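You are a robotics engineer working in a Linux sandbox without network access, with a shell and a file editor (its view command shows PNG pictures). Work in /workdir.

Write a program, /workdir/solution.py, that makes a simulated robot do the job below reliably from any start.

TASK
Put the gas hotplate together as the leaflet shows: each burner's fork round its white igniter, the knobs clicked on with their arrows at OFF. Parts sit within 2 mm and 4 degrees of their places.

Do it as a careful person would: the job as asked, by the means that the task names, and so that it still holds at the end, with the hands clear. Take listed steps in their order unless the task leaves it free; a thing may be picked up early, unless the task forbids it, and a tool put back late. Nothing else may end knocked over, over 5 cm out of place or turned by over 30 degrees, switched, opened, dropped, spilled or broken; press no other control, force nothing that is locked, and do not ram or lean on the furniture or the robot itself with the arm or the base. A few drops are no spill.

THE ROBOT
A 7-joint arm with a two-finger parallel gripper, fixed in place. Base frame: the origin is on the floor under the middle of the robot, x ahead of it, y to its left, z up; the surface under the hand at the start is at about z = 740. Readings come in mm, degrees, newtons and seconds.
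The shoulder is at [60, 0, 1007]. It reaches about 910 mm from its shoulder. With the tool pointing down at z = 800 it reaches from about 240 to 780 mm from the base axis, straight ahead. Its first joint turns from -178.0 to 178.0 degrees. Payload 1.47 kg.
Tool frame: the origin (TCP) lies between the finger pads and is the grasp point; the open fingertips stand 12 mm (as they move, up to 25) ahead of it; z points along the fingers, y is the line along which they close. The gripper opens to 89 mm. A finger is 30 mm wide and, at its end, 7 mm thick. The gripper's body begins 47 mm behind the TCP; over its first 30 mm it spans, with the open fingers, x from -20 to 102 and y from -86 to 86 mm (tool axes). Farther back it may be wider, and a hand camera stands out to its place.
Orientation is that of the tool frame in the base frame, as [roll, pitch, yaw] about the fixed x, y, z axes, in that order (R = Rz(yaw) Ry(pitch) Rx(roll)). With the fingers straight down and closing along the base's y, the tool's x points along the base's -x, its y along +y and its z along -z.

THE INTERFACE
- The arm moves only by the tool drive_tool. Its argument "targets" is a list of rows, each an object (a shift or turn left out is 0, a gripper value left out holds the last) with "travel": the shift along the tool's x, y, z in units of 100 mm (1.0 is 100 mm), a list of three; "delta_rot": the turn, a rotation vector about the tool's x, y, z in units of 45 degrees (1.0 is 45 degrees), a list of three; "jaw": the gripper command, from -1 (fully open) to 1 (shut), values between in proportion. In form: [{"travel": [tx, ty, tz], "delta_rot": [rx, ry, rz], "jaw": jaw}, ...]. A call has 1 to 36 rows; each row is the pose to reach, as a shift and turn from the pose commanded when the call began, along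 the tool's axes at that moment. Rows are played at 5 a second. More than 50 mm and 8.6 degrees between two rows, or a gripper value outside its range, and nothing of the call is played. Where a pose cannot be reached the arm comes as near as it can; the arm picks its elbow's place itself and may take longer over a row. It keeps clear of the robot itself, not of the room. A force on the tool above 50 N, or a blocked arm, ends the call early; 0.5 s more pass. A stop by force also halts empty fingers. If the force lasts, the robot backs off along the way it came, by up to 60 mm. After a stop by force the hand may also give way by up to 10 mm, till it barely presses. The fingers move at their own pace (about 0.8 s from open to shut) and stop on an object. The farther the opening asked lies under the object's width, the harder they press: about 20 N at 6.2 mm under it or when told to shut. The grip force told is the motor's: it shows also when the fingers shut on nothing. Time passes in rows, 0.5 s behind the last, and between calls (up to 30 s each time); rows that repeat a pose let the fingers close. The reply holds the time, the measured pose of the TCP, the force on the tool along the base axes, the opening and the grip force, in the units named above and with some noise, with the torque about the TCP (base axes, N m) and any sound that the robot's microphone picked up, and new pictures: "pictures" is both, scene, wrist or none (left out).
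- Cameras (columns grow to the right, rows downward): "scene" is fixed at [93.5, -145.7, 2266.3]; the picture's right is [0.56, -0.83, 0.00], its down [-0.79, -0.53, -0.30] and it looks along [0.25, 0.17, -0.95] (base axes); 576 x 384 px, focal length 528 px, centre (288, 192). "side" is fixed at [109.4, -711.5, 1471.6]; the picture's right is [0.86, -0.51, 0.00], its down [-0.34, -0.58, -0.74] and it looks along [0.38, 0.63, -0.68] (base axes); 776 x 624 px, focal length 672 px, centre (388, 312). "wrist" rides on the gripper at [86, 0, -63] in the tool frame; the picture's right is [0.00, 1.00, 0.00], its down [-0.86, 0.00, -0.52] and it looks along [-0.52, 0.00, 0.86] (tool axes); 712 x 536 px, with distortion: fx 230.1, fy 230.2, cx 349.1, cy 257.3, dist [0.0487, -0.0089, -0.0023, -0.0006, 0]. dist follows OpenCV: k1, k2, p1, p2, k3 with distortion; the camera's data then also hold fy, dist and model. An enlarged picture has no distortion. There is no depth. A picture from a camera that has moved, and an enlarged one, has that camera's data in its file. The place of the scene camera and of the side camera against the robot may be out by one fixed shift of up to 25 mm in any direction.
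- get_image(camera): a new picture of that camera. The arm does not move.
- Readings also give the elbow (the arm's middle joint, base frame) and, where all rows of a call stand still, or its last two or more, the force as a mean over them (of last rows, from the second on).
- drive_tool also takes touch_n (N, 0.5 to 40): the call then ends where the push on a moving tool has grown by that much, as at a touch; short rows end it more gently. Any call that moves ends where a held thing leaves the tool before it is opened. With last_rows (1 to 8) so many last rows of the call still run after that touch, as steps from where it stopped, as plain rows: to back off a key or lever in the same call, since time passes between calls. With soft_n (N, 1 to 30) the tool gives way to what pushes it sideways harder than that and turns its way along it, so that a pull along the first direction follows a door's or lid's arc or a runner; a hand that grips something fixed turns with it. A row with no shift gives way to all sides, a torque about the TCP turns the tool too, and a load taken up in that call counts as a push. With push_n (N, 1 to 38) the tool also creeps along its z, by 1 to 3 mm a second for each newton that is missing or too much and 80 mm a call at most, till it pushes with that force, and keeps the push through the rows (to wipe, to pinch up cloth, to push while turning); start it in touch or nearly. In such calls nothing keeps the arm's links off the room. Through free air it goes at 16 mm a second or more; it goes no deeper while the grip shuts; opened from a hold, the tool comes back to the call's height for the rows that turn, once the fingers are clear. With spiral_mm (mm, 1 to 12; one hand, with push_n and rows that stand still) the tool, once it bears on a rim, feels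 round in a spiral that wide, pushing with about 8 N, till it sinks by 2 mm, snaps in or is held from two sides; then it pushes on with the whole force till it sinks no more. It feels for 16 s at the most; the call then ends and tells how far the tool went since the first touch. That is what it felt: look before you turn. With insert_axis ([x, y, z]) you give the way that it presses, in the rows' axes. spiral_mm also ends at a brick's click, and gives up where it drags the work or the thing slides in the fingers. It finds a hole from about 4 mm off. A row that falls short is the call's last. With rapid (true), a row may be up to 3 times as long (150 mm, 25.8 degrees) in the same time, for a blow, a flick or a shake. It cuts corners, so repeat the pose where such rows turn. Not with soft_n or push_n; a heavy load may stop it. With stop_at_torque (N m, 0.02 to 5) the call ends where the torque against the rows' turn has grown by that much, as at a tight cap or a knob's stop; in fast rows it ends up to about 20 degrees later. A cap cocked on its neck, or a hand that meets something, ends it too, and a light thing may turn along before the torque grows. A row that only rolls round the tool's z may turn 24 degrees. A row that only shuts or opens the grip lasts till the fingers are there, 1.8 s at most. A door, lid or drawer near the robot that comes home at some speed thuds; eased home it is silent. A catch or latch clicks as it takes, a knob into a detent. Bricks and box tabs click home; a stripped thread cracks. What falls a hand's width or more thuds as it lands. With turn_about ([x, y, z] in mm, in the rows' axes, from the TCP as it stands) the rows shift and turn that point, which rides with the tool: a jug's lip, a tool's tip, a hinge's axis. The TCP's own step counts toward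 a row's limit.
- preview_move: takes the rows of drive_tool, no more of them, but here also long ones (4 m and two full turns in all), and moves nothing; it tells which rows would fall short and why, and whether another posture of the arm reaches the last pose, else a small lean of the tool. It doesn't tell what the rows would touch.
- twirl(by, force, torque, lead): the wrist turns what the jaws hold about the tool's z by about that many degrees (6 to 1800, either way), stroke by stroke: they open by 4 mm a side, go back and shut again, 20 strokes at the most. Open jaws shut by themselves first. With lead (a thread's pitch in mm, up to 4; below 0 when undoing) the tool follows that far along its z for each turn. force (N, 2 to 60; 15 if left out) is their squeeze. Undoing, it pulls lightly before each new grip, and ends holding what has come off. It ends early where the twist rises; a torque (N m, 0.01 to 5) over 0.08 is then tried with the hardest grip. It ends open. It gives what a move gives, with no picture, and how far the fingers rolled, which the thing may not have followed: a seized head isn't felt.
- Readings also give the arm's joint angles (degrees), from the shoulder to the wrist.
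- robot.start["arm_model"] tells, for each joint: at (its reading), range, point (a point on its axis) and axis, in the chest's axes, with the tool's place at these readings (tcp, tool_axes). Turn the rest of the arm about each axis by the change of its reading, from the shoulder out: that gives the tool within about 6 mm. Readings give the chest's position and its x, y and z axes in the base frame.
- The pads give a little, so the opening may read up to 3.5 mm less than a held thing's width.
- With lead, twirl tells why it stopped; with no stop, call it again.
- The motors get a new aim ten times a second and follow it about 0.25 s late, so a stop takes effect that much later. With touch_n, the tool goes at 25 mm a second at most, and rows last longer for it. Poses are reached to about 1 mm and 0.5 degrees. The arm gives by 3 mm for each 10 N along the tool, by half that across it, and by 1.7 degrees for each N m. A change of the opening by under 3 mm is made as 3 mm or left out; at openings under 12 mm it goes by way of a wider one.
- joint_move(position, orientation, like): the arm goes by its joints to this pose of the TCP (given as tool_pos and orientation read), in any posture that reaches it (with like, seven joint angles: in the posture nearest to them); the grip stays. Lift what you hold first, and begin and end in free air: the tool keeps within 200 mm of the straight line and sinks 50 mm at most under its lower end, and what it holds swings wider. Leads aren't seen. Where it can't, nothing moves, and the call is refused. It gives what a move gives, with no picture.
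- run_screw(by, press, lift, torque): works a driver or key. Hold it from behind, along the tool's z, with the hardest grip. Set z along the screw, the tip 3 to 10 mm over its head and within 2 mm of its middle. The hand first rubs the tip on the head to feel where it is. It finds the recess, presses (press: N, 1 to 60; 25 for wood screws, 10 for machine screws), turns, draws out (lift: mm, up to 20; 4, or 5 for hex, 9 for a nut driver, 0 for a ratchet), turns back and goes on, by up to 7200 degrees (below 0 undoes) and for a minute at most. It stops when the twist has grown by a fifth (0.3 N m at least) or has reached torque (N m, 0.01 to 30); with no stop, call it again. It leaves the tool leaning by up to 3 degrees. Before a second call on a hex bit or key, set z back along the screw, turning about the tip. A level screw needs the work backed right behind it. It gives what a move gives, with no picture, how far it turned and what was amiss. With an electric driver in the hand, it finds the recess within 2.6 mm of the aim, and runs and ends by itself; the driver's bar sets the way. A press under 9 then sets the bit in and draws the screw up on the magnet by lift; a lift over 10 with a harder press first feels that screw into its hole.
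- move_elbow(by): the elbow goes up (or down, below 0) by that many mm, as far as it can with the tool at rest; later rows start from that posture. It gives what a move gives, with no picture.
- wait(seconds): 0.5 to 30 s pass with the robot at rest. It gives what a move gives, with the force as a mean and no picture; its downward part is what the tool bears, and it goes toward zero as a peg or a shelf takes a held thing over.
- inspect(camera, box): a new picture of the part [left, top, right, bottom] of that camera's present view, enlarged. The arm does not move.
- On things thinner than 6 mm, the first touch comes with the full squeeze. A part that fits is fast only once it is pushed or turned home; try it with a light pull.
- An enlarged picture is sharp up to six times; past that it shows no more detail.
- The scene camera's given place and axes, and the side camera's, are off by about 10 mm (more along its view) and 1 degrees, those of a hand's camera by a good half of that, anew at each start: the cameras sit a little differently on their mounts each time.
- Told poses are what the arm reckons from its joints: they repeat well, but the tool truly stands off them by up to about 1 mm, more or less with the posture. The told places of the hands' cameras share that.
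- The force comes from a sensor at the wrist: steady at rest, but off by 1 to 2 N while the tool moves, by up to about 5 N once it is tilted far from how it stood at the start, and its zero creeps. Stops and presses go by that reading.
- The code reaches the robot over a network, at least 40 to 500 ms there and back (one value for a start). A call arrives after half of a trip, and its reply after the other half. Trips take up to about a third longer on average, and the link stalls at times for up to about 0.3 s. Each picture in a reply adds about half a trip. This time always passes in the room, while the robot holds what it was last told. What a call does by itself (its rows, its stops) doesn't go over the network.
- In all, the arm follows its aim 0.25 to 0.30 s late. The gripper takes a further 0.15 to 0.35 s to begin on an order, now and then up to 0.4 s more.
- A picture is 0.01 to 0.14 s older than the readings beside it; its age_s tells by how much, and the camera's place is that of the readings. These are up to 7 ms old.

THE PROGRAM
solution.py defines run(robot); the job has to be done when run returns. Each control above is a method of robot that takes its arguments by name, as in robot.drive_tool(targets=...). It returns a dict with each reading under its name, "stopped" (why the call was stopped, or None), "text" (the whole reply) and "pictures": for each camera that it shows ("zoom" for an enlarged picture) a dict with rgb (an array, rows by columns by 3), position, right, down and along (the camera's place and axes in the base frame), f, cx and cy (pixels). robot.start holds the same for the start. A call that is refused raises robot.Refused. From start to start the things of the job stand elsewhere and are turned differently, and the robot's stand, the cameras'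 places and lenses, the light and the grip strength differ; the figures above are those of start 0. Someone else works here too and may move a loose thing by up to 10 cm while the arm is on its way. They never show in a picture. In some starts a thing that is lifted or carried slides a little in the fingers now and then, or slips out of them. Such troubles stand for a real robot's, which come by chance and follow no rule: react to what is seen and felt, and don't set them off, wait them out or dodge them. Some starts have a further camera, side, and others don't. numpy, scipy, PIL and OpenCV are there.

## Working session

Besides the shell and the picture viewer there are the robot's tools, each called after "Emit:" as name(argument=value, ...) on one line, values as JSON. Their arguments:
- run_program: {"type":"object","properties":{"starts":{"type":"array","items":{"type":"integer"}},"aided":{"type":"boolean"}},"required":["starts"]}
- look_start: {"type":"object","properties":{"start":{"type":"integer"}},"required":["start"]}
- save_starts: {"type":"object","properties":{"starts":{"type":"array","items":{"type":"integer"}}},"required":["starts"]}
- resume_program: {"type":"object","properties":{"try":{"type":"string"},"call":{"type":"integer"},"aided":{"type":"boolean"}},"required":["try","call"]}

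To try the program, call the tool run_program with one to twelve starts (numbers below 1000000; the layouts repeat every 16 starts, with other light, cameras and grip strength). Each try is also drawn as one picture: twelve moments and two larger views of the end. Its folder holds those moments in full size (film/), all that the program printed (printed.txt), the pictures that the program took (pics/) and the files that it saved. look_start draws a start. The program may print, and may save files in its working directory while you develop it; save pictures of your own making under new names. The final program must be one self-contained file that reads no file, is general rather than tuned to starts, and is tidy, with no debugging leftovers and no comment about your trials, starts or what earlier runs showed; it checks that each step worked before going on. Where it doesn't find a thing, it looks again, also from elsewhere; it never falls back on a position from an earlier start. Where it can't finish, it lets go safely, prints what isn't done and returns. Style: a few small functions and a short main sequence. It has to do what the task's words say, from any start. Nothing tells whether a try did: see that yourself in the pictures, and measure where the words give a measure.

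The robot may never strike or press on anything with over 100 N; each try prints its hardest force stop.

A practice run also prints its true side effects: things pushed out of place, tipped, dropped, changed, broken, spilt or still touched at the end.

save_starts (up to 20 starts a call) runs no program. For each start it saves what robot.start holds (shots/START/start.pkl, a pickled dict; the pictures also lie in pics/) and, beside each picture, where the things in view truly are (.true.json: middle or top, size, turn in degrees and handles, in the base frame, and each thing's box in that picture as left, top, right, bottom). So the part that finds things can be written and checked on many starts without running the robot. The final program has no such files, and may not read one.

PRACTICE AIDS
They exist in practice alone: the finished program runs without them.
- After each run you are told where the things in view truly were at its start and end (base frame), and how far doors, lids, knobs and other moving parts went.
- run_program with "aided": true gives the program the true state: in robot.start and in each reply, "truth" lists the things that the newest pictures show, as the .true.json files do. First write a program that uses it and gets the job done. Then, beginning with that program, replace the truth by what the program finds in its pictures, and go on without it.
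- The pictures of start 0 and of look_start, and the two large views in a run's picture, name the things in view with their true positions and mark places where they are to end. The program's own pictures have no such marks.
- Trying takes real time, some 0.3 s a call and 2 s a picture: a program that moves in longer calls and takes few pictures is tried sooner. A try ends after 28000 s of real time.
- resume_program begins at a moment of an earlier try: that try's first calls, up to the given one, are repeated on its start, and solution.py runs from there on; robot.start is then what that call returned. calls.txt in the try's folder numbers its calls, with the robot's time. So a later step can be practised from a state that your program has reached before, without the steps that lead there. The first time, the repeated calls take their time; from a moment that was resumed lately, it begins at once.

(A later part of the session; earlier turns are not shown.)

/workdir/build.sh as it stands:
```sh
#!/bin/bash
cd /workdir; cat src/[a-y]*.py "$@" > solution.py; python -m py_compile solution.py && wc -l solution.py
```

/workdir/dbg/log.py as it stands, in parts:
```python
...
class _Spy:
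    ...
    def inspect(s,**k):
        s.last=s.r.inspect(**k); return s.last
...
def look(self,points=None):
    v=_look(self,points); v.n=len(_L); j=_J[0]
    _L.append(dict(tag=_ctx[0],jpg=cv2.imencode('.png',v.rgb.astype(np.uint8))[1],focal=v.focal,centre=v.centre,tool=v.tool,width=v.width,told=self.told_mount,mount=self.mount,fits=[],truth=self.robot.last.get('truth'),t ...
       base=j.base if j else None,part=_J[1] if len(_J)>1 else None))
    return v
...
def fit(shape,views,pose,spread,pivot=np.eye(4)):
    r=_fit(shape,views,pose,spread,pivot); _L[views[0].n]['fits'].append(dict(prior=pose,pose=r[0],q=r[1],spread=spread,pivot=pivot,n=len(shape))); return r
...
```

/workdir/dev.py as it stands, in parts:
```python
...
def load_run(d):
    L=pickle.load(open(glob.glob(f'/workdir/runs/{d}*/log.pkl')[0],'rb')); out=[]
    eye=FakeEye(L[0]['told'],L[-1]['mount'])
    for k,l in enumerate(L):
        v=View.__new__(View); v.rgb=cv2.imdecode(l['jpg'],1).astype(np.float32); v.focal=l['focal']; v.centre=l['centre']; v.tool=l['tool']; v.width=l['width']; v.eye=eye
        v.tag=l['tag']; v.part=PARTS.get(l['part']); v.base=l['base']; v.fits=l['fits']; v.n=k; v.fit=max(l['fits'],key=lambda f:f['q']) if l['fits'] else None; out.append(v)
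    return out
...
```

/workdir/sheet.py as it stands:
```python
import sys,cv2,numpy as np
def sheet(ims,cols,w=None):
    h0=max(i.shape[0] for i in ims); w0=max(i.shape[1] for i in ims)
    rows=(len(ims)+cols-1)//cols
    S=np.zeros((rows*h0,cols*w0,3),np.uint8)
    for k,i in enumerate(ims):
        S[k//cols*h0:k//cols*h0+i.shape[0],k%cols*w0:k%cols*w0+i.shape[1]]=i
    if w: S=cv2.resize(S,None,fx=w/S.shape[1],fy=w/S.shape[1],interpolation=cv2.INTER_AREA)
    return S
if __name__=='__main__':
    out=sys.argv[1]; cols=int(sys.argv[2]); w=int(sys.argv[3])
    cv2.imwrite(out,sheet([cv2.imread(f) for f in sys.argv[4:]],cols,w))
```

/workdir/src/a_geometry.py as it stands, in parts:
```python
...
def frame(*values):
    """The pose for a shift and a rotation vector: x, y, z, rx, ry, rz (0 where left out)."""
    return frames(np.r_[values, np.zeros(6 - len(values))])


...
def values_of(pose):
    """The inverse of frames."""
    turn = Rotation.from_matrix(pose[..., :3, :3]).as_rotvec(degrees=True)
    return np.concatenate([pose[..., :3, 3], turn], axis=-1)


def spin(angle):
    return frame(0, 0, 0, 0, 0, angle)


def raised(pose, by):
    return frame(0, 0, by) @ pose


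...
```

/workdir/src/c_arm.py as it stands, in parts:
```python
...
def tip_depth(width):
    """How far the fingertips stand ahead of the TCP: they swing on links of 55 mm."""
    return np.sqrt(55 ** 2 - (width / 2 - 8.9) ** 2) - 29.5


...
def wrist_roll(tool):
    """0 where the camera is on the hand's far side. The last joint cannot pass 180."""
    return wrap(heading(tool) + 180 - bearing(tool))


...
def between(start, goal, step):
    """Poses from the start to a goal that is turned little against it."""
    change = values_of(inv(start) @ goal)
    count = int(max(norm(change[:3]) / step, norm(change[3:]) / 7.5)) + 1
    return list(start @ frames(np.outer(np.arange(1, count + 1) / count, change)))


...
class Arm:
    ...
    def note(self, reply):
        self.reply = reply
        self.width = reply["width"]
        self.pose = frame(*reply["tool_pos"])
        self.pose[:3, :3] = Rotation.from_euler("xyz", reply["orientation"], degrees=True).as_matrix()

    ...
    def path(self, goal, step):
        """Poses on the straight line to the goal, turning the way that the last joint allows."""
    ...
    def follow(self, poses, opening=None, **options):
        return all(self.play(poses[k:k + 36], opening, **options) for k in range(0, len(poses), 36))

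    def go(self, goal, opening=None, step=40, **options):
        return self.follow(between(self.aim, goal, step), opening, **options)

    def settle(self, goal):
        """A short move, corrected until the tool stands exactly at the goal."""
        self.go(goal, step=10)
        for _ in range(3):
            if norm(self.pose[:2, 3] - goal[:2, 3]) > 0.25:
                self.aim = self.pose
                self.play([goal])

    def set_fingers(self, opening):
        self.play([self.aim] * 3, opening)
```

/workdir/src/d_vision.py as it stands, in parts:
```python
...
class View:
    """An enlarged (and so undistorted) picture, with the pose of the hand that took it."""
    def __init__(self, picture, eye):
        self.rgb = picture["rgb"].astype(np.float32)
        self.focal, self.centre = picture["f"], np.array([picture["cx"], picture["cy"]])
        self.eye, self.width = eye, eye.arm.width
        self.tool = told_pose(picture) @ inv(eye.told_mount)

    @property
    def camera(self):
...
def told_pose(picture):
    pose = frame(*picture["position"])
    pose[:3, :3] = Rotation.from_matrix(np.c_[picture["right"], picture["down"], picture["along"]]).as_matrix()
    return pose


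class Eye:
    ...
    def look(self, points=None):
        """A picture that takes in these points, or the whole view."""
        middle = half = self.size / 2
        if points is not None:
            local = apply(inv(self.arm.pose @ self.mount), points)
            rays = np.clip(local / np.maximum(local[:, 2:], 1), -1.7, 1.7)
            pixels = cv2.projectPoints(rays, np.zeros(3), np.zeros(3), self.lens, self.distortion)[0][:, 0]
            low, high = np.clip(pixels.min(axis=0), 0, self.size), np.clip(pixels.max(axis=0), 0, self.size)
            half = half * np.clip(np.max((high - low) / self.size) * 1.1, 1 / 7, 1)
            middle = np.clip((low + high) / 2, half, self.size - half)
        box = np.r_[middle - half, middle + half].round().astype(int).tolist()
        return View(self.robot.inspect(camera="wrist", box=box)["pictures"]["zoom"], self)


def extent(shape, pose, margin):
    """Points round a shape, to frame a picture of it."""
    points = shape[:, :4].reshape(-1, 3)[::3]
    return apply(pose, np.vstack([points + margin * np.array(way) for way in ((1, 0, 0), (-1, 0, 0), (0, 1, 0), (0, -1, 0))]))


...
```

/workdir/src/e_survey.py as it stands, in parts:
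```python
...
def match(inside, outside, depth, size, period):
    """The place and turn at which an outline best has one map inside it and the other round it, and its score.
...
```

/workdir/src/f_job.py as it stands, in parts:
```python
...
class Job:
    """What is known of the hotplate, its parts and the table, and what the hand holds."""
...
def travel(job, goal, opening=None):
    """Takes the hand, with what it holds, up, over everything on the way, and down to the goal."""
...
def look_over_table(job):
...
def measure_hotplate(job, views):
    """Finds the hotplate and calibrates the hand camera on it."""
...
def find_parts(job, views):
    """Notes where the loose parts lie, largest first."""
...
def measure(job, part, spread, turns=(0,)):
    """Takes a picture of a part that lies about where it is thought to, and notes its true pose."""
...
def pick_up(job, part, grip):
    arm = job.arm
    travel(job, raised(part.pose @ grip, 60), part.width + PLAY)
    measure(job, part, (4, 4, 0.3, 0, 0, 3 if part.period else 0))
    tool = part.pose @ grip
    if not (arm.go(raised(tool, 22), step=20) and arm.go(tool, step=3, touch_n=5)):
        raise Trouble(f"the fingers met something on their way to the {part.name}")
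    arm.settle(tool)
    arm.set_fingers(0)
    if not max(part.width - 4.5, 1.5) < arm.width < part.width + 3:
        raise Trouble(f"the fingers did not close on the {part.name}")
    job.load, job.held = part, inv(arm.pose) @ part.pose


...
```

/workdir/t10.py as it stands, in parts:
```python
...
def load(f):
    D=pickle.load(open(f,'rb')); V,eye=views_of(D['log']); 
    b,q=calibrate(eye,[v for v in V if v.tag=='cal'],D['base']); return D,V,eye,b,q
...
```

View /workdir/runs/012_start18/film.png

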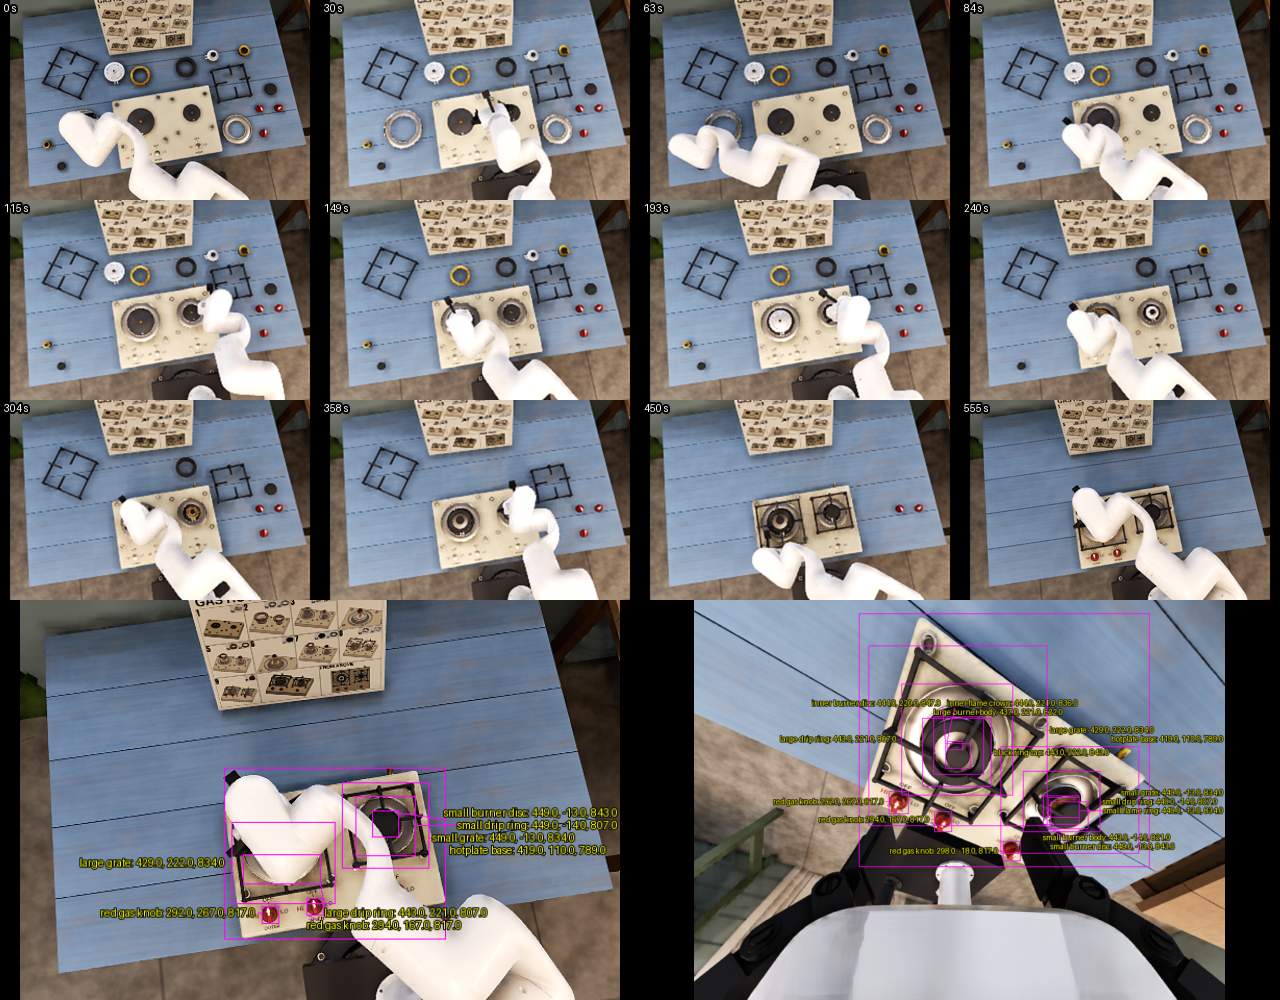

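```bash
cd /workdir && cat > lg.sh <<'E'
#!/bin/bash
# lg.sh RUNDIR_PREFIX 'from' 'to'
awk "/$2/{f=1} f{print} f&&/$3/&&!/$2/{exit}" runs/$1*/log.txt | sed -e 's/ J \[[^]]*\]//' -e 's/  */ /g' -e "s/'//g" | cut -c1-${4:-230}
E
chmod +x lg.sh; ./lg.sh 012_start17 '== large grate' '== small grate' 420; ./lg.sh 012_start18 '== large grate' '== small grate' 420 | tail -12; grep -h 'down\|seated' runs/012_start17/log.txt | grep -v '^   \.' | paste - - ; grep -c spiral runs/012_*/log.txt
```

```text
== large grate
 plan tilt 32 roll -18 -> 77 cost 25
 . travel 28 19 ok [642.9, 525.3, 873.3] e [ 1.7 -0.5 -3. ] F [0.1, -0.5, -0.4] T [0.08, 0.02, 0.03] w 18.2 t 362.0
 measure #63 q0.58 d[ 1.4 -0. -0.4 -0. -0. 1.2] ERR [ 0.3 0.5 -1. ] tilt 0 yaw 0.2 [701.3 552.5 739.5]
 . pick_up 2 None ok [643.9, 524.7, 836.1] e [ 0.8 -0.4 -1.8] F [0.7, -0.9, -0.2] T [0.13, 0.12, 0.09] w 18.2 t 363.2
 . pick_up 8 {touch_n: 5} None ok [643.9, 524.5, 814.2] e [ 0.8 -0.6 -1.7] F [0.5, -0.5, -0.3] T [0.09, 0.08, 0.04] w 18.2 t 365.4
 . pick_up 1 None ok [644.0, 524.5, 814.7] e [ 0.9 -0.6 -1.2] F [0.3, -0.5, -0.2] T [0.08, 0.06, 0.03] w 18.2 t 366.2
 . pick_up 1 None ok [642.7, 525.5, 816.0] e [-0.4 0.4 0.1] F [0.1, -0.3, -0.1] T [0.05, 0.04, 0.02] w 18.2 t 367.0
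 . pick_up 1 None ok [643.8, 524.8, 816.0] e [ 0.7 -0.3 0.1] F [0.3, -0.4, -0.4] T [0.08, 0.04, 0.03] w 18.2 t 367.8
 . pick_up 1 None ok [642.3, 525.7, 816.0] e [-0.8 0.6 0.1] F [0.5, -0.5, -0.3] T [0.08, 0.07, 0.04] w 18.2 t 368.6
 open #64 q0.61 d[-0.1 -0.3 0.2 -0.1 -0. -0. ] ERR [ 0.2 0.8 -1.2] tilt 0 yaw 0.2
 . pick_up 3 0 ok [642.8, 525.5, 816.1] e [-0.1 0.3 0.2] F [0.0, -1.3, -0.1] T [0.13, 0.09, 0.01] w 7.2 t 370.4
 shut #65 q0.57 d[-0.1 -0.6 -0.1 -0.1 -0. 0. ] ERR [ 1. 0.9 -1. ] tilt 0 yaw 0.2
 . travel 24 None ok [457.9, 94.3, 893.8] e [ 2. -5.9 1.3] F [-0.6, -8.6, 0.4] T [0.03, 0.08, 0.05] w 6.8 t 376.0
 load #66 q0.48 d[-3.9 -0.5 -0.7 0.1 -6.3 -0.1] ERR [ 1.3 0. -1.2] tilt 6 yaw -0.2
 . set_down 1 None ok [458.4, 93.4, 888.9] e [ 2.1 -8.4 1.9] F [-4.3, -15.6, 2.9] T [-0.08, 0.09, 0.13] w 6.8 t 377.0
 . set_down 1 None ok [458.4, 100.4, 888.2] e [ 2.1 -1.4 1.2] F [0.1, -15.1, 2.1] T [0.13, 0.19, 0.16] w 6.8 t 378.1
 . set_down 1 None ok [458.3, 101.3, 888.3] e [ 2. -0.5 1.3] F [2.9, -16.7, 3.2] T [-0.1, 0.05, 0.0] w 6.8 t 378.9
 . set_down 1 None ok [458.2, 101.4, 888.1] e [ 1.9 -0.4 1.1] F [6.6, -17.1, 4.2] T [-0.01, -0.03, 0.02] w 6.8 t 379.7
 . set_down 8 {touch_n: 4} None NO [454.7, 103.2, 875.2] e [-1.6 1.4 2.2] F [0.1, -0.3, -5.0] T [-0.02, 0.06, 0.09] w 6.8 @ 7 TOUCH t 381.6
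 down [ 0.8 1.7 -2.3 0.1 0.5 -0. ]
 . let_go 3 14 ok [454.7, 103.2, 876.4] e [0. 0. 1.2] F [0.3, -0.4, -0.3] T [0.04, 0.06, 0.03] w 13.7 t 383.0
 . let_go 8 None ok [454.5, 103.2, 936.5] e [-0.2 0. 1. ] F [0.4, -0.2, -0.4] T [0.03, 0.07, 0.05] w 13.7 t 385.3
 measure #67 q0.41 d[ 5.5 -1.4 1.2 -0.2 -1.4 0.1] ERR [ 1.1 21.4 -1.8] tilt 0 yaw -0.2 [455.1 170.9 798.7]
 seated False [ -6.3 -0.4 -1.2 -1.4 0. -179.9]
== small grate
 load #66 q0.52 d[-1.4 0.7 -1.4 0.2 -6.8 0.3] ERR [ 0.2 0.8 -0.7] tilt 7 yaw 0.1
 . set_down 1 None ok [373.1, 220.1, 882.9] e [-4.6 -0.4 0.5] F [-14.9, -2.5, 2.2] T [0.03, -0.01, -0.08] w 6.9 t 387.9
 . set_down 1 None ok [377.0, 220.6, 882.4] e [-0.7 0.1 0. ] F [-15.6, -2.8, 2.7] T [0.07, 0.05, -0.11] w 6.9 t 388.7
 . set_down 1 None ok [377.4, 220.8, 882.4] e [-0.3 0.3 0. ] F [-15.7, -2.8, 2.9] T [0.04, 0.04, -0.03] w 6.9 t 389.5
 . set_down 1 None ok [378.0, 220.7, 882.2] e [ 0.3 0.2 -0.2] F [-16.1, -3.2, 3.3] T [-0.04, -0.01, -0.03] w 6.9 t 390.3
 . set_down 7 {touch_n: 4} None NO [378.2, 220.3, 871.2] e [ 0.5 -0.2 2.8] F [-0.7, -0.5, -4.1] T [-0.01, 0.05, -0.04] w 6.9 @ 7 TOUCH t 392.3
 down [ 0.5 0.2 -1.1 0.2 -0. 0.1]
 . let_go 3 14 ok [378.6, 221.2, 871.2] e [0.4 0.9 0. ] F [-0.3, -0.1, -0.3] T [0.03, -0.03, 0.01] w 13.5 t 393.9
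 . let_go 8 None ok [378.0, 220.8, 931.3] e [-0.3 0.3 0.1] F [-0.5, 0.0, -0.4] T [0.03, -0.06, 0.0] w 13.5 t 396.1
 measure #67 q0.48 d[ 0.1 1.3 -0.2 -0.2 0. -0.1] ERR [15.4 0.8 -2.1] tilt 0 yaw 0.2 [444.4 222.8 798.4]
 seated True [-1.5 0.6 -1.3 0.1 0. 90. ]
== small grate
  down [-1.5  0.2  0.6 -0.4  0.2 -0. ]	  seated True [-0.6  0.7 -0.4 -0.2 -0.2 60. ]
  down [-2.5 -0.6  1.2 -0.1 -0.7  0.2]	  seated True [  1.1  -0.3   0.5  -0.4  -0.6 120.2]
  down [ 0.  -1.2  1.6 -0.1 -0.1 -0.2]	  seated True [-0.4 -0.5  0.7 -0.4 -0.1 -0.5]
  down [-0.6 -1.9  1.4  0.2  0.3  0.1]	  seated True [-0.6 -0.6  0.5 -0.   0.2  1.9]
  down [-0.5 -0.3  1.9 -0.  -0.1 -0.1]	  seated True [-0.7  0.4 -0.3  0.8 -0.1 49.9]
  down [-0.6 -0.   3.   0.2 -0.2 -0.1]	  seated True [-0.8  1.1 -0.  -0.1  0.2 99.9]
  down [-0.6 -0.2  0.1 -0.1  0.1 -0.2]	  seated True [-0.1  0.8 -1.1 -0.1  0.3 99.8]
  down [ 0.7 -0.3  0.4 -0.5 -0.  -0.1]	  seated True [ 0.3  1.3 -1.3 -0.1 -0.1 39.9]
  down [-0.4 -0.1  2.5 -0.2 -0.1  0.2]	  seated True [ -0.6   1.7  -0.5  -0.    0.  120.2]
  down [ 0.9 -0.1 -0.3  0.1 -0.3  0.1]	  seated True [-0.3  2.   0.6  0.7  0.5 80.1]
  down [ 0.8  1.7 -2.3  0.1  0.5 -0. ]	  seated False [  -6.3   -0.4   -1.2   -1.4    0.  -179.9]
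  down [-0.4  0.6  2.3 -0.2  0.4  0.1]	  seated True [  -0.3   -0.8   -0.9    0.1   -0.1 -179.9]
  down [ 0.8 -0.1  1.6 -0.1  0.4  0.2]	  seated True [-0.1 -0.   0.4  0.   0.   0.3]
  down [ 0.4  0.   1.7  0.2  0.3 -0. ]	  seated True [-0.  -0.2  0.6 -0.1  0.1 -0. ]
  down [ 0.1 -1.7  1.9 -0.2 -0.1  0.3]	  seated True [-0.  -0.4  0.3  0.3 -0.   0.2]
runs/012_start17/log.txt:6
runs/012_start18/log.txt:4
```

```bash
cd /workdir && python - <<'E'
import re,glob,numpy as np
np.set_printoptions(precision=2,suppress=True,linewidth=200)
for ctx in('set_down','pick_up'):
  seqs=[];cur=[];last=[]
  for f in glob.glob('runs/012_*/log.txt'):
    for l in open(f):
        m=re.match(r'   \. (\w+) (\d+) (\{.*?\})? (\S+) (ok|NO) \[(.*?)\] e \[(.*?)\]',l)
        if m and m[1]==ctx and m[2]=='1' and not m[3]: cur.append(np.array(m[7].split(),float))
        elif cur:
            seqs.append(cur); cur=[]
            if m: last.append((seqs[-1][-1],np.array(m[7].split(),float)))
  seqs=[s for s in seqs if np.abs(s).max()<2.5]
  for k in range(4):
    a=np.array([s[k] for s in seqs if len(s)>k]); print(ctx,k,len(a),'rms',np.sqrt((a**2).mean(0)), 'slope next',end=' ')
    p=np.array([(s[k][:2],s[k+1][:2]) for s in seqs if len(s)>k+1])
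    print((p[:,0]*p[:,1]).sum(0)/(p[:,0]**2).sum(0) if len(p) else '')
  print('after',np.sqrt((np.array([b[:2] for a,b in last if abs(b[:2]).max()<2.5])**2).mean(0)))
E
grep -h -B1 -A2 spiral runs/012_start17/log.txt runs/012_start18/log.txt | sed -e 's/ J \[[^]]*\]//' -e 's/  */ /g' -e "s/'//g" -e 's/, insert_axis: [^}]*//' | grep -v 'let_go\|^--' | cut -c1-330
```

```text
set_down 0 28 rms [0.44 0.53 0.63] slope next [-0.18 -0.4 ]
set_down 1 24 rms [0.44 0.47 0.4 ] slope next [-0.48 -0.35]
set_down 2 22 rms [0.39 0.43 0.39] slope next [-0.34 -0.29]
set_down 3 21 rms [0.45 0.42 0.42] slope next 
after [0.61 0.46]
pick_up 0 30 rms [0.66 0.45 0.63] slope next [-0.41 -0.6 ]
pick_up 1 24 rms [0.46 0.46 0.53] slope next [-0.47 -0.26]
pick_up 2 23 rms [0.46 0.29 0.4 ] slope next [-0.67 -0.03]
pick_up 3 19 rms [0.53 0.46 0.37] slope next 
after nan
 . set_down 22 {touch_n: 4} None NO [435.9, -132.2, 832.1] e [-0.2 0.2 8.4] F [-0.4, -0.7, -0.7] T [-0.03, 0.1, 0.03] w 4.2 @ 20 TOUCH t 109.9
 . set_down 2 {push_n: 6, spiral_mm: 3} None NO [434.2, -134.4, 828.3] e [-1.7 -2.2 -3.8] F [0.2, 0.0, 0.4] T [-0.01, 0.03, -0.01] w 4.2 @ 2: it sank and bears again, or is held from two sides {the tool went since the first touch: [-2.1, -1.6, -3.2]} t 117.2
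 down [-2.5 -0.6 1.2 -0.1 -0.7 0.2]
 . set_down 13 {touch_n: 4} None NO [457.9, 165.2, 863.4] e [-0.7 -0.2 14.8] F [0.2, 0.1, -1.5] T [0.0, 0.03, -0.01] w 17.5 @ 8 TOUCH t 148.0
 . set_down 2 {push_n: 6, spiral_mm: 3} None NO [457.5, 165.4, 854.2] e [-0.4 0.2 -9.2] F [-0.3, -0.6, -0.1] T [0.07, 0.05, 0.01] w 17.5 @ 2: it sank and bears again, or is held from two sides {the tool went since the first touch: [-1.0, -0.3, -7.5]} t 150.6
 down [ 0. -1.2 1.6 -0.1 -0.1 -0.2]
 . set_down 13 {touch_n: 4} None NO [460.5, -70.7, 861.1] e [-0.2 0.5 15.5] F [0.2, -0.3, -0.5] T [0.05, 0.03, 0.0] w 32.7 @ 7 TOUCH t 182.9
 . set_down 2 {push_n: 6, spiral_mm: 3} None NO [458.7, -70.9, 851.0] e [ -1.8 -0.2 -10.1] F [0.2, -0.4, 0.2] T [0.09, 0.04, 0.0] w 32.3 @ 2: it sank and bears again, or is held from two sides {the tool went since the first touch: [-2.0, 0.3, -9.1]} t 186.1
 down [-0.6 -1.9 1.4 0.2 0.3 0.1]
 . set_down 10 {touch_n: 4} None NO [303.0, 212.3, 853.3] e [ 0.2 -0.2 14.8] F [0.0, 0.0, -0.2] T [-0.01, 0.02, 0.0] w 12.2 @ 5 TOUCH t 442.6
 . set_down 2 {push_n: 6, spiral_mm: 3} None NO [302.7, 211.5, 844.1] e [-0.3 -0.8 -9.2] F [-0.3, 0.9, 0.5] T [0.01, 0.04, 0.0] w 12.2 @ 2: it sank and bears again, or is held from two sides {the tool went since the first touch: [-0.3, -0.9, 0.1]} t 449.7
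 down [ 0.8 -0.1 1.6 -0.1 0.4 0.2]
 . press_home 13 {touch_n: 28} None NO [303.1, 212.0, 843.6] e [ 0.4 0.5 23.5] F [0.3, -0.3, 0.2] T [0.03, 0.01, 0.01] w 12.2 @ 8 TOUCH t 451.8
 . set_down 11 {touch_n: 4} None NO [304.1, 112.8, 852.6] e [-0.5 0.1 14.7] F [0.2, -0.3, -0.1] T [0.01, 0.03, 0.0] w 12.2 @ 6 TOUCH t 495.9
 . set_down 2 {push_n: 6, spiral_mm: 3} None NO [304.5, 112.0, 843.6] e [ 0.4 -0.8 -9. ] F [-0.4, 0.1, 1.3] T [0.03, 0.03, 0.0] w 12.2 @ 2: it sank and bears again, or is held from two sides {the tool went since the first touch: [-0.1, -1.0, 0.1]} t 502.0
 down [ 0.4 0. 1.7 0.2 0.3 -0. ]
 . press_home 12 {touch_n: 28} None NO [304.3, 112.2, 842.2] e [-0.2 0.2 22.6] F [0.4, 0.4, -2.8] T [0.03, -0.05, 0.01] w 12.2 @ 7 TOUCH {heard: snap} t 503.9
 . set_down 10 {touch_n: 4} None NO [308.2, -72.5, 854.7] e [-0.2 -0.2 16.3] F [-0.6, 0.4, 0.4] T [-0.05, 0.02, 0.0] w 12.2 @ 4 TOUCH t 538.8
 . set_down 2 {push_n: 6, spiral_mm: 3} None NO [306.8, -72.3, 844.3] e [ -1.4 0.2 -10.4] F [0.2, 0.0, 0.5] T [-0.02, 0.03, 0.01] w 12.2 @ 2: it sank and bears again, or is held from two sides {the tool went since the first touch: [-1.6, 0.3, -10.3]} t 542.7
 down [ 0.1 -1.7 1.9 -0.2 -0.1 0.3]
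 . press_home 12 {touch_n: 28} None NO [306.7, -72.7, 842.8] e [-0.1 -0.4 22.5] F [-1.2, -0.1, 1.8] T [-0.01, 0.14, -0.01] w 12.2 @ 7 TOUCH {heard: snap} t 544.6
 . set_down 22 {touch_n: 4} None NO [439.4, -77.9, 832.5] e [ 0.8 -0. 8. ] F [0.6, -1.9, 0.3] T [-0.08, -0.05, -0.08] w 4.0 @ 21 TOUCH t 114.7
 . set_down 2 {push_n: 6, spiral_mm: 3} None NO [441.1, -80.3, 827.8] e [ 1.7 -2.4 -4.7] F [0.8, -0.4, 0.6] T [-0.02, -0.06, -0.13] w 4.0 @ 2: it sank and bears again, or is held from two sides {the tool went since the first touch: [1.8, -1.9, -4.0]} t 121.7
 down [-0.6 -2.1 -0.3 0.9 0.3 1. ]
 . set_down 11 {touch_n: 4} None NO [290.9, 269.5, 854.7] e [ 0.2 0.3 16.7] F [-0.6, -0.3, 0.2] T [0.01, -0.06, -0.02] w 11.9 @ 4 TOUCH t 454.8
 . set_down 2 {push_n: 6, spiral_mm: 3} None NO [291.0, 267.3, 843.7] e [ 0.1 -2.2 -11. ] F [-0.5, -0.1, 0.8] T [0.04, -0.02, 0.0] w 11.9 @ 2: it sank and bears again, or is held from two sides {the tool went since the first touch: [-0.3, -2.0, -10.6]} t 458.6
 down [ 1.9 0.4 1.7 0.2 0. -0.3]
 . press_home 12 {touch_n: 28} None NO [291.2, 267.3, 842.5] e [ 0.2 0. 22.8] F [-0.8, -1.2, -1.2] T [0.05, -0.02, -0.01] w 11.9 @ 7 TOUCH {heard: snap} t 460.6
 . set_down 10 {touch_n: 4} None NO [295.1, 168.5, 853.5] e [ 0.6 -0.7 15.5] F [-0.4, -0.3, 0.0] T [0.03, -0.07, -0.01] w 11.9 @ 5 TOUCH t 499.0
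 . set_down 2 {push_n: 6, spiral_mm: 3} None NO [294.9, 167.1, 843.6] e [-0.2 -1.4 -9.9] F [-0.3, -0.3, 0.9] T [0.04, -0.09, -0.01] w 11.9 @ 2: it sank and bears again, or is held from two sides {the tool went since the first touch: [-0.1, -1.5, -9.8]} t 502.8
 down [1.9 0.5 1.6 0.2 0.3 0.2]
 . press_home 13 {touch_n: 28} None NO [295.3, 167.1, 842.4] e [ 0.4 0. 22.8] F [-0.6, -1.4, -1.0] T [-0.04, -0.15, -0.02] w 11.9 @ 8 TOUCH {heard: snap} t 504.9
 . set_down 11 {touch_n: 4} None NO [299.4, -16.1, 853.7] e [ 1.3 -0.5 15.2] F [-0.1, -0.8, 0.6] T [0.0, -0.07, 0.0] w 11.9 @ 5 TOUCH t 540.5
 . set_down 2 {push_n: 6, spiral_mm: 3} None NO [300.0, -16.9, 843.8] e [ 0.6 -0.8 -9.9] F [-0.9, -0.1, 1.6] T [0.02, -0.08, 0.0] w 11.9 @ 2: it sank and bears again, or is held from two sides {the tool went since the first touch: [0.5, -0.5, -9.4]} t 544.1
 down [ 1.4 1.6 1.3 -0.3 -0.1 -0.3]
 . press_home 12 {touch_n: 28} None NO [299.8, -17.4, 842.6] e [-0.2 -0.5 22.8] F [-0.7, 0.0, 1.7] T [0.06, -0.01, 0.01] w 11.9 @ 7 TOUCH {heard: snap} t 546.0<stdin>:17: RuntimeWarning: Mean of empty slice.
numpy/_core/_methods.py:144: RuntimeWarning: invalid value encountered in scalar divide
  ret = ret.dtype.type(ret / rcount)
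```

```bash
cd /workdir && grep -v '^   \.' runs/012_start18/log.txt | grep -v 'open #\|shut #' | cut -c1-150 | sed 's/\(tilt [0-9]*\( yaw [-0-9.]*\)\?\) \[[^]]*\]$/\1/; s/  */ /g'
```

```text
base [443.9 221.2 799.7 -0.1 -0.1 -88.8] [ -2.1 6.6 -12. -0.3 -0.3 -0.4]
found [[456, 500], [348, -216], [710, 318], [722, -172], [408, 668], [674, 196], [724, -332], [302, 608], [682, -34], [512, -418], [736, 532], [570, -
== large drip ring
 plan tilt 0 roll 1 -> -0 cost 0
 measure #11 q0.51 d[ 0.1 0.3 0.8 -0. -0. 0. ] ERR [-0.9 1.3 0.6] tilt 0
 load #14 q0.72 d[ 0.5 1.5 -0.9 3. 0.1 -0. ] ERR [-0.7 2.2 1.7] tilt 2
 down [ 0.1 0.3 2. 0.1 -0.1 -0.3]
 measure #15 q0.62 d[-1.9 -0.3 -0.9 -0.2 0.1 -0. ] ERR [-0.8 0.8 0.8] tilt 0
 seated True [-0.6 -1.6 1. -0.1 0. 69.7]
== small drip ring
 plan tilt 0 roll -3 -> 3 cost 0
 measure #16 q0.63 d[-0. -1.5 -0. -0. 0. 0. ] ERR [-0. 0.5 -0.3] tilt 0
 load #19 q0.71 d[ 0.2 -0.4 -0.6 -0.9 -0. 0. ] ERR [-0.2 0. -0.2] tilt 1
 down [-0.6 -2.1 -0.3 0.9 0.3 1. ]
 measure #20 q0.61 d[ 0.3 1.6 -0. -1.5 -0.1 -0. ] ERR [-0.3 -0.3 -0. ] tilt 0
 seated True [ 0.6 0.1 -0.3 -0.5 -0.6 131. ]
== large burner body
 measure #21 q0.98 d[ -1.8 2.7 0.5 0. 0. -15.5] ERR [-0. 0.3 -0.2] tilt 0 yaw -0.5
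 plan tilt 12 roll -4 -> -9 cost 13
 measure #22 q0.98 d[-0.2 -0.5 0.3 -0. -0. 0. ] ERR [-0.5 0.5 0.1] tilt 0 yaw -0.4
 load #25 q0.87 d[ 1.1 1.3 0.2 0.1 -0.4 0.1] ERR [-0.2 0.8 0.9] tilt 0 yaw 0.1
 down [ 0.3 0.6 1.4 0. -0.2 -0. ]
 measure #26 q0.96 d[-0.9 -1.3 -0.1 -0.2 0. -0.3] ERR [-0.9 0.8 0.2] tilt 0 yaw -0.1
 seated True [-0.6 -0.8 1.4 -0.2 -0.1 -0.3]
== small burner body
 measure #27 q0.97 d[-0.7 0.6 0.2 -0. 0. 17.1] ERR [-1. 0.3 -0.5] tilt 0 yaw 0.1
 plan tilt 12 roll -30 -> 43 cost 11
 measure #28 q0.89 d[ 0.1 -0.5 0. 0. -0. -0.1] ERR [-1.2 0.7 -0.5] tilt 0 yaw 0.1
 load #31 q0.92 d[ 1.2 1.2 -0.1 0.2 -0.4 -0.2] ERR [-0.6 0.6 -0.1] tilt 0 yaw 0.1
 down [ 1. 0.7 0.7 0. -0.3 -0.1]
 measure #32 q0.90 d[-0.9 -1.1 -0.1 -0. 0.1 -0.4] ERR [-0.8 0.2 -0.1] tilt 0 yaw -0.3
 seated True [ 0.1 -0.3 0.6 0. -0.2 -0.4]
== inner flame crown
 plan tilt 20 roll -2 -> -19 cost 15
 measure #33 q0.75 d[ 0.1 3.6 0.1 0. -0. -0. ] ERR [0.1 0.6 0.3] tilt 0
 load #36 q0.63 d[ 0.1 1.3 0. -1.2 0.9 -0.1] ERR [-0.8 1.5 -1.2] tilt 0
 down [ 0.4 0.1 -0. -0. -0. -0.3]
 measure #37 q0.79 d[-1.1 0. 0.5 -0.5 0.1 -0. ] ERR [-0.4 0.9 0.2] tilt 0
 seated True [-0.6 -0.3 0.5 -0.6 -0.1 39.7]
== large flame ring
 plan tilt 0 roll -1 -> -4 cost 0
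 measure #38 q0.56 d[ 1.1 2.1 0.4 -0. 0. -0. ] ERR [-0.9 0.1 0.6] tilt 0
 load #41 q0.59 d[ 1. 1.7 -0.2 2.8 -1.1 -0. ] ERR [-0.5 1.3 0.9] tilt 3
 down [ 0.2 -0.2 0.1 -0. -0.3 0.1]
 measure #42 q0.61 d[-1.4 0.7 0. -0.2 0.8 -0. ] ERR [-0.4 0.6 -0.1] tilt 0
 seated True [ -0.3 -1.3 0.2 -0.6 0.2 100.1]
== small flame ring
 plan tilt 20 roll -3 -> 23 cost 15
 measure #43 q0.61 d[ 2.3 -0.6 -0.1 -0. -0. 0. ] ERR [-0.7 0.4 0.1] tilt 0
 load #46 q0.69 d[ 1.3 0.6 -0.5 -1. 2. -0.1] ERR [-0.8 0.4 -0.3] tilt 1
 down [-0.4 -0.5 -0.5 -0. 0.1 0. ]
 measure #47 q0.72 d[ 0.2 0.9 -0.6 -0. -0.1 -0. ] ERR [-0.8 0.5 -0.8] tilt 0
 seated True [ -0.1 -0.4 -1.1 -0. -0.1 140. ]
== inner burner disc
 plan tilt 0 roll 2 -> 1 cost 0
 measure #48 q0.97 d[-1.6 6.3 -0. 0. -0. 0. ] ERR [-0.6 0.3 -0.3] tilt 0
 load #51 q0.84 d[ 0. 0.7 0.3 0.1 -0.1 0. ] ERR [-0.8 0.3 -0.2] tilt 0
 down [-0. -0.2 -0.4 -0.2 0.1 0.2]
 measure #52 q0.97 d[-1.6 -0.1 -0.4 0.4 -0.3 0. ] ERR [-0.6 0.1 -0.6] tilt 0
 seated True [-0.7 -1.4 -0.8 0.3 -0.1 50.2]
== black ring cap
 plan tilt 0 roll -1 -> -4 cost 0
 measure #53 q0.92 d[ 3.5 1.3 0.3 -0. 0. 0. ] ERR [-0.5 0.3 0.1] tilt 0
 load #56 q0.91 d[ 1. 1.1 -0. 0.1 -0.1 -0. ] ERR [-0.4 0.3 0.1] tilt 0
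 down [-0.4 0.4 -0.1 -0.2 0.2 -0.3]
 measure #57 q0.86 d[-0.5 1.5 0. 0. -0.1 -0. ] ERR [-0.8 0.5 0.2] tilt 0
 seated True [ -1.2 -1.6 -0.1 -0.3 -0.1 119.7]
== small burner disc
 plan tilt 0 roll 3 -> 3 cost 0
 measure #58 q0.93 d[ 2. -2.2 -0.2 -0. -0. 0. ] ERR [-1. 0.8 -0.5] tilt 0
 load #61 q0.68 d[ 1.2 0.8 -0.1 0.2 -0.3 -0. ] ERR [-0.4 0.5 -0.9] tilt 0
 down [-0. 0. -1.1 -0.2 -0.1 -0.1]
 measure #62 q0.89 d[ 0.2 1.3 -0.3 0.2 0.2 0. ] ERR [-1.1 0.5 -0.6] tilt 0
 seated True [ -1.1 -0.7 -1.4 -0.1 0.1 129.9]
== large grate
 plan tilt 38 roll 24 -> -34 cost 28
 measure #63 q0.61 d[ 2.5 0.1 -0.4 -0. 0. -1.2] ERR [ 0.2 0.2 -1.2] tilt 0 yaw -0.2
 load #66 q0.52 d[-1.4 0.7 -1.4 0.2 -6.8 0.3] ERR [ 0.2 0.8 -0.7] tilt 7 yaw 0.1
 down [ 0.5 0.2 -1.1 0.2 -0. 0.1]
 measure #67 q0.48 d[ 0.1 1.3 -0.2 -0.2 0. -0.1] ERR [15.4 0.8 -2.1] tilt 0 yaw 0.2
 seated True [-1.5 0.6 -1.3 0.1 0. 90. ]
== small grate
 plan tilt 0 roll 31 -> 4 cost 1
 measure #68 q0.61 d[-0.8 0.3 -0.5 -0. 0. -1. ] ERR [-0.8 0.2 -1.3] tilt 0 yaw -0.0
 load #71 q0.49 d[ 1.1 0.7 0.8 -0.6 -0. 0.1] ERR [-0.6 0.2 -1.7] tilt 0 yaw 0.1
 down [ 0.3 -0.5 -1.5 -0.1 0.1 -0. ]
 measure #72 q0.65 d[-1. 1.5 -0.1 0.1 0. -0. ] ERR [-1. 0.3 -1.8] tilt 0 yaw 0.1
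 seated True [-1. -0.6 -1.6 -0.1 0.1 90. ]
== red gas knob
 measure #73 q0.86 d[ 0.2 0. 0. 0. -0. 16.5] ERR [-1.1 0.8 -0.7] tilt 0 yaw -0.5
 plan tilt 0 roll 40 -> -48 cost 3
 measure #74 q0.88 d[ 0.1 0.3 -0. 0. -0. 0.1] ERR [-0.8 0.6 -0.7] tilt 0 yaw -0.3
 load #77 q0.93 d[ 1.1 0.6 -0.4 0.1 0.3 0.2] ERR [-1. 0.8 -0.2] tilt 0 yaw -0.1
 down [ 1.9 0.4 1.7 0.2 0. -0.3]
 measure #78 q0.91 d[-1.1 -1.2 0.4 0.2 -0. -0. ] ERR [-0.8 0.5 0.2] tilt 0 yaw -0.2
 seated True [ 0.7 -0.6 0.9 0.4 0. -0.4]
== red gas knob
 measure #79 q0.92 d[ -0.1 -0.3 -0. 0. -0. -15.6] ERR [-0.7 1. -0.7] tilt 0 yaw 0.4
 plan tilt 0 roll -122 -> -35 cost 5
 measure #80 q0.86 d[ 0.2 0. 0. 0. 0. -0.4] ERR [-0.8 1.2 -0.7] tilt 0 yaw -0.0
 load #83 q0.88 d[ 0.4 0.4 -0.4 0.3 0.4 0.1] ERR [-0.2 0.8 0.4] tilt 0 yaw -0.1
 down [1.9 0.5 1.6 0.2 0.3 0.2]
 measure #84 q0.92 d[-1.5 -1. 0. 0.1 -0.2 -0.1] ERR [-0.3 0.8 -0. ] tilt 0 yaw 0.2
 seated True [ 0.5 -0.1 0.5 0.4 -0. 0.1]
== red gas knob
 measure #85 q0.95 d[ -1.9 -1. 0. -0. 0. -19.1] ERR [-0.6 0.9 -0.6] tilt 0 yaw -0.1
 plan tilt 0 roll 170 -> 5 cost 221
 measure #86 q0.87 d[ 0.3 -0. 0. 0. 0. -0.3] ERR [-0.3 1. -0.6] tilt 0 yaw -0.4
 load #89 q0.92 d[ 0.2 0.8 -0.4 0.3 0.2 0.5] ERR [-0.2 0.9 0.4] tilt 0 yaw -0.2
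 down [ 1.4 1.6 1.3 -0.3 -0.1 -0.3]
 measure #90 q0.87 d[-1.3 -1. -0.1 0.4 -0. -0.2] ERR [ 0.2 0.8 -0.1] tilt 0 yaw -0.3
 seated True [ 0.5 0.6 -0. 0.3 0. -0.5]
```

```bash
cd /workdir && cat > /tmp/c.py <<'E'
import sys; sys.path.insert(0,'/workdir')
from dev import *
import re
for r in ('012_start17','012_start18'):
    V=load_run(r); pos=None; out=[]
    for l in open(f'runs/{r}/log.txt'):
        m=re.match(r'   \. .*?(ok|NO) \[(.*?)\] e',l)
        if m: pos=np.array(m[2].split(','),float)
        m=re.match(r'  (\w+) #(\d+)',l)
        if m and m[1] in('shut','load'):
            v=V[int(m[2])]; h=values_of(inv(v.tool)@v.fit['pose']); out.append((m[1],v.part.name[:14],(v.tool[:3,3]-pos)@v.tool[:3,:3],h[:3]))
    for a,b in list(zip(out[::2],out[1::2]))[2:9]: print(r[-2:],a[1],'view-arm',a[2],b[2],'held',a[3],b[3]-a[3])
E
python /tmp/c.py; python - <<'E'
import pickle
s=pickle.load(open('/workdir/shots/1/start.pkl','rb')); print(s['tool_pos'],s['orientation']); p=s['pictures']['wrist']; print({k:v for k,v in p.items() if k!='rgb'})
E
```

```text
17 large burner b view-arm [ 1.62 -0.04  0.74] [ 1.82 -0.4   0.33] held [-13.15   0.12  45.32] [-0.05  0.02  0.06]
17 small burner b view-arm [ 1.67 -0.33  0.59] [ 1.56 -1.1   0.24] held [-2.8   0.04 44.42] [ 0.13 -0.07 -0.14]
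17 inner flame cr view-arm [1.59 0.48 0.51] [ 1.6  -0.47  0.31] held [-1.83  0.03 31.12] [ 0.02  0.13 -0.09]
17 large flame ri view-arm [ 1.75 -0.1   0.24] [1.51 0.28 0.48] held [-0.61 42.43 33.94] [ 0.05 -0.65  1.57]
17 small flame ri view-arm [ 1.49 -1.1   0.51] [ 1.54 -0.5   0.67] held [-8.92  0.27 28.79] [ 0.27 -0.08 -0.31]
17 inner burner d view-arm [1.48 0.47 0.35] [ 1.95 -0.24  0.44] held [-1.5   0.1  28.33] [ 0.17 -0.05 -0.18]
17 black ring cap view-arm [ 1.45 -0.58  0.4 ] [ 1.83 -0.32  0.49] held [ -0.2  -41.12  33.42] [-0.03 -0.05  0.03]
18 large burner b view-arm [-0.9  -1.83 -0.02] [-1.01 -1.99 -0.05] held [-8.36  0.54 46.04] [-0.03 -0.05  0.01]
18 small burner b view-arm [-1.63 -1.13  0.04] [-0.44 -1.84  0.47] held [-9.33  0.68 45.24] [-0.14  0.05  0.11]
18 inner flame cr view-arm [-0.42 -1.72 -0.11] [-1.1  -1.78 -0.07] held [-11.42   0.76  32.34] [-0.39 -0.06  0.62]
18 large flame ri view-arm [-0.52 -1.81  0.07] [-0.29 -1.7  -0.2 ] held [ 1.08 42.92 35.34] [-0.28 -0.82  1.85]
18 small flame ri view-arm [-1.38 -1.17 -0.29] [-0.73 -1.8   0.19] held [-9.76  0.87 27.7 ] [ 0.04 -0.05 -0.01]
18 inner burner d view-arm [ 0.09 -1.49 -0.22] [-0.68 -1.67 -0.01] held [ 0.18  0.87 29.09] [-0.   -0.05  0.  ]
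18 black ring cap view-arm [-1.22 -1.37  0.21] [-0.66 -1.93  0.04] held [ 0.8  41.66 33.84] [ 0.02 -0.04 -0.02]
[442.3, 137.2, 1043.3] [-180.0, 0.2, 179.9]
{'position': array([ 355. ,  137.4, 1105.6]), 'right': array([1.2e-03, 1.0e+00, 1.0e-04]), 'down': array([ 0.8544, -0.0011,  0.5196]), 'along': array([ 5.196e-01, -6.000e-04, -8.544e-01]), 'f': 230.1, 'cx': 349.1, 'cy': 257.3, 'fy': 230.2, 'dist': array([ 0.0487, -0.0089, -0.0023, -0.0006,  0.    ]), 'model': 'radial', 'age_s': 0.022}
```

```bash
cd /workdir && cat > /tmp/c.py <<'E'
import sys; sys.path.insert(0,'/workdir')
from dev import *
import re
for r in ('012_start17','012_start18'):
    V=load_run(r); pos=None; A=[];b=[];T=[]
    for l in open(f'runs/{r}/log.txt'):
        m=re.match(r'   \. .*?(ok|NO) \[(.*?)\] e',l)
        if m: pos=np.array(m[2].split(','),float)
        m=re.match(r'  (\w+) #(\d+)',l)
        if m:
            v=V[int(m[2])]; A.append(np.c_[np.eye(3),v.tool[:3,:3]]); b.append(v.tool[:3,3]-pos); T.append(m[1])
    A=np.array(A);b=np.array(b);T=np.array(T); x=np.linalg.lstsq(A.reshape(-1,6),b.ravel(),rcond=None)[0]; res=b-A@x
    print(r,'world',x[:3],'tool',x[3:],'told',V[0].eye.told_mount[:3,3]+x[3:])
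    for t in set(T): print('  ',t,np.sqrt((res[T==t]**2).mean(0)))
E
python /tmp/c.py; ls runs/012_start17/pics | head -5; cat runs/012_start17/pics/$(ls runs/012_start17/pics | grep json | head -1) | head -c 600
```

```text
012_start17 world [ 0.96  0.37 -0.38] tool [ 0.75 -0.11 -0.01] told [ 86.24  -0.12 -63.16]
   load [0.15 0.18 0.16]
   measure [0.14 0.15 0.18]
   shut [0.17 0.16 0.11]
   open [0.24 0.09 0.27]
012_start18 world [-0.52  0.75 -0.32] tool [-0.56 -0.89 -0.19] told [ 86.24   0.11 -63.09]
   load [0.17 0.14 0.18]
   measure [0.15 0.17 0.18]
   shut [0.16 0.13 0.18]
   open [0.19 0.15 0.16]
000_scene.json
000_scene.png
000_side.json
000_side.png
000_wrist.json
{"position": [565.2, -61.7, 1982.1], "right": [0.9798, 0.2, 0.0], "down": [0.1991, -0.9754, -0.0942], "along": [-0.0188, 0.0923, -0.9956], "f": 316.4, "cx": 288.0, "cy": 192.0, "age_s": 0.041}
```

```bash
cd /workdir && python - <<'E'
p='src/d_vision.py'; s=open(p).read()
s=s.replace('''        self.tool = told_pose(picture) @ inv(eye.told_mount)
''','''        self.tool = told_pose(picture) @ inv(eye.told_mount)
        self.tool[:3, 3] = eye.arm.pose[:3, 3]
''')
s=s.replace('''        return View(self.robot.inspect(camera="wrist", box=box)["pictures"]["zoom"], self)''','''        reply = self.robot.inspect(camera="wrist", box=box)
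        if "tool_pos" in reply:
            self.arm.note(reply)
        return View(reply["pictures"]["zoom"], self)''')
open(p,'w').write(s)
p='src/c_arm.py'; s=open(p).read()
a=s.index('    def settle'); b=s.index('    def set_fingers'); s=s[:a]+s[b:]
open(p,'w').write(s)
p='src/f_job.py'; s=open(p).read()
s=s.replace('    arm.settle(tool)\n','').replace('arm.settle(','arm.go(')
open(p,'w').write(s)
E
cat > dbg/grate.py <<'E'

def _run(robot):
    job=Job(robot); arm=job.arm
    views=look_over_table(job); measure_hotplate(job,views); find_parts(job,views)
    print(list(robot.last.keys()), values_of(inv(arm.pose)@job.eye.look().tool))
    p=job.parts[10]; _J[:]=[job,p.name]
    def tilt():
        job.eye.look(extent(p.shape,p.pose,30)); t=[t for t in robot.last['truth'] if t['name']==p.name][0]
        return t['tilt'],arm.width,arm.reply['gripper_force'],arm.reply['ft_force'][2]
    for kind,r,z,t in [(0,48,55,0),(0,44,55,0),(0,50,50,0),(0,51,55,32),(0,44,50,32),(0,42,46,44),(1,0,56,0),(1,0,56,32)]:
        w=7 if kind==0 else 52
        g=min((spin(a)@frame(r,0,z,0,0,180)@frame(0,0,0,180)@frame(0,0,0,0,t)@frame(0,0,-tip_depth(w)) for a in range(0,360,90)),key=lambda g:abs(wrist_roll(p.pose@g)))
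        travel(job,raised(p.pose@g,60),19 if kind==0 else 40); measure(job,p,(6,6,.3,0,0,3)); tool=p.pose@g
        ok=arm.go(raised(tool,22),step=20) and arm.go(tool,step=3,touch_n=5)
        arm.set_fingers(0 if kind==0 else 70); a=tilt()
        arm.follow(between(arm.aim,raised(tool,70),10)+[raised(tool,70)]*3); b=tilt()
        arm.follow([raised(tool,h) for h in (95,120,120,95,70,70)]+[frame(-d)@raised(tool,70) for d in (28,56,56,28,0,0,0,0,0,0,0,0)]); c=tilt()
        print(kind,r,z,t,ok,a,b,c)
        arm.go(raised(tool,1),step=4); arm.set_fingers(16 if kind==0 else 42); arm.go(raised(tool,60),step=12)
        measure(job,p,(12,12,.3,0,0,3))
E
./build.sh dbg/log.py dbg/grate.py
```

```text
955 solution.py
```

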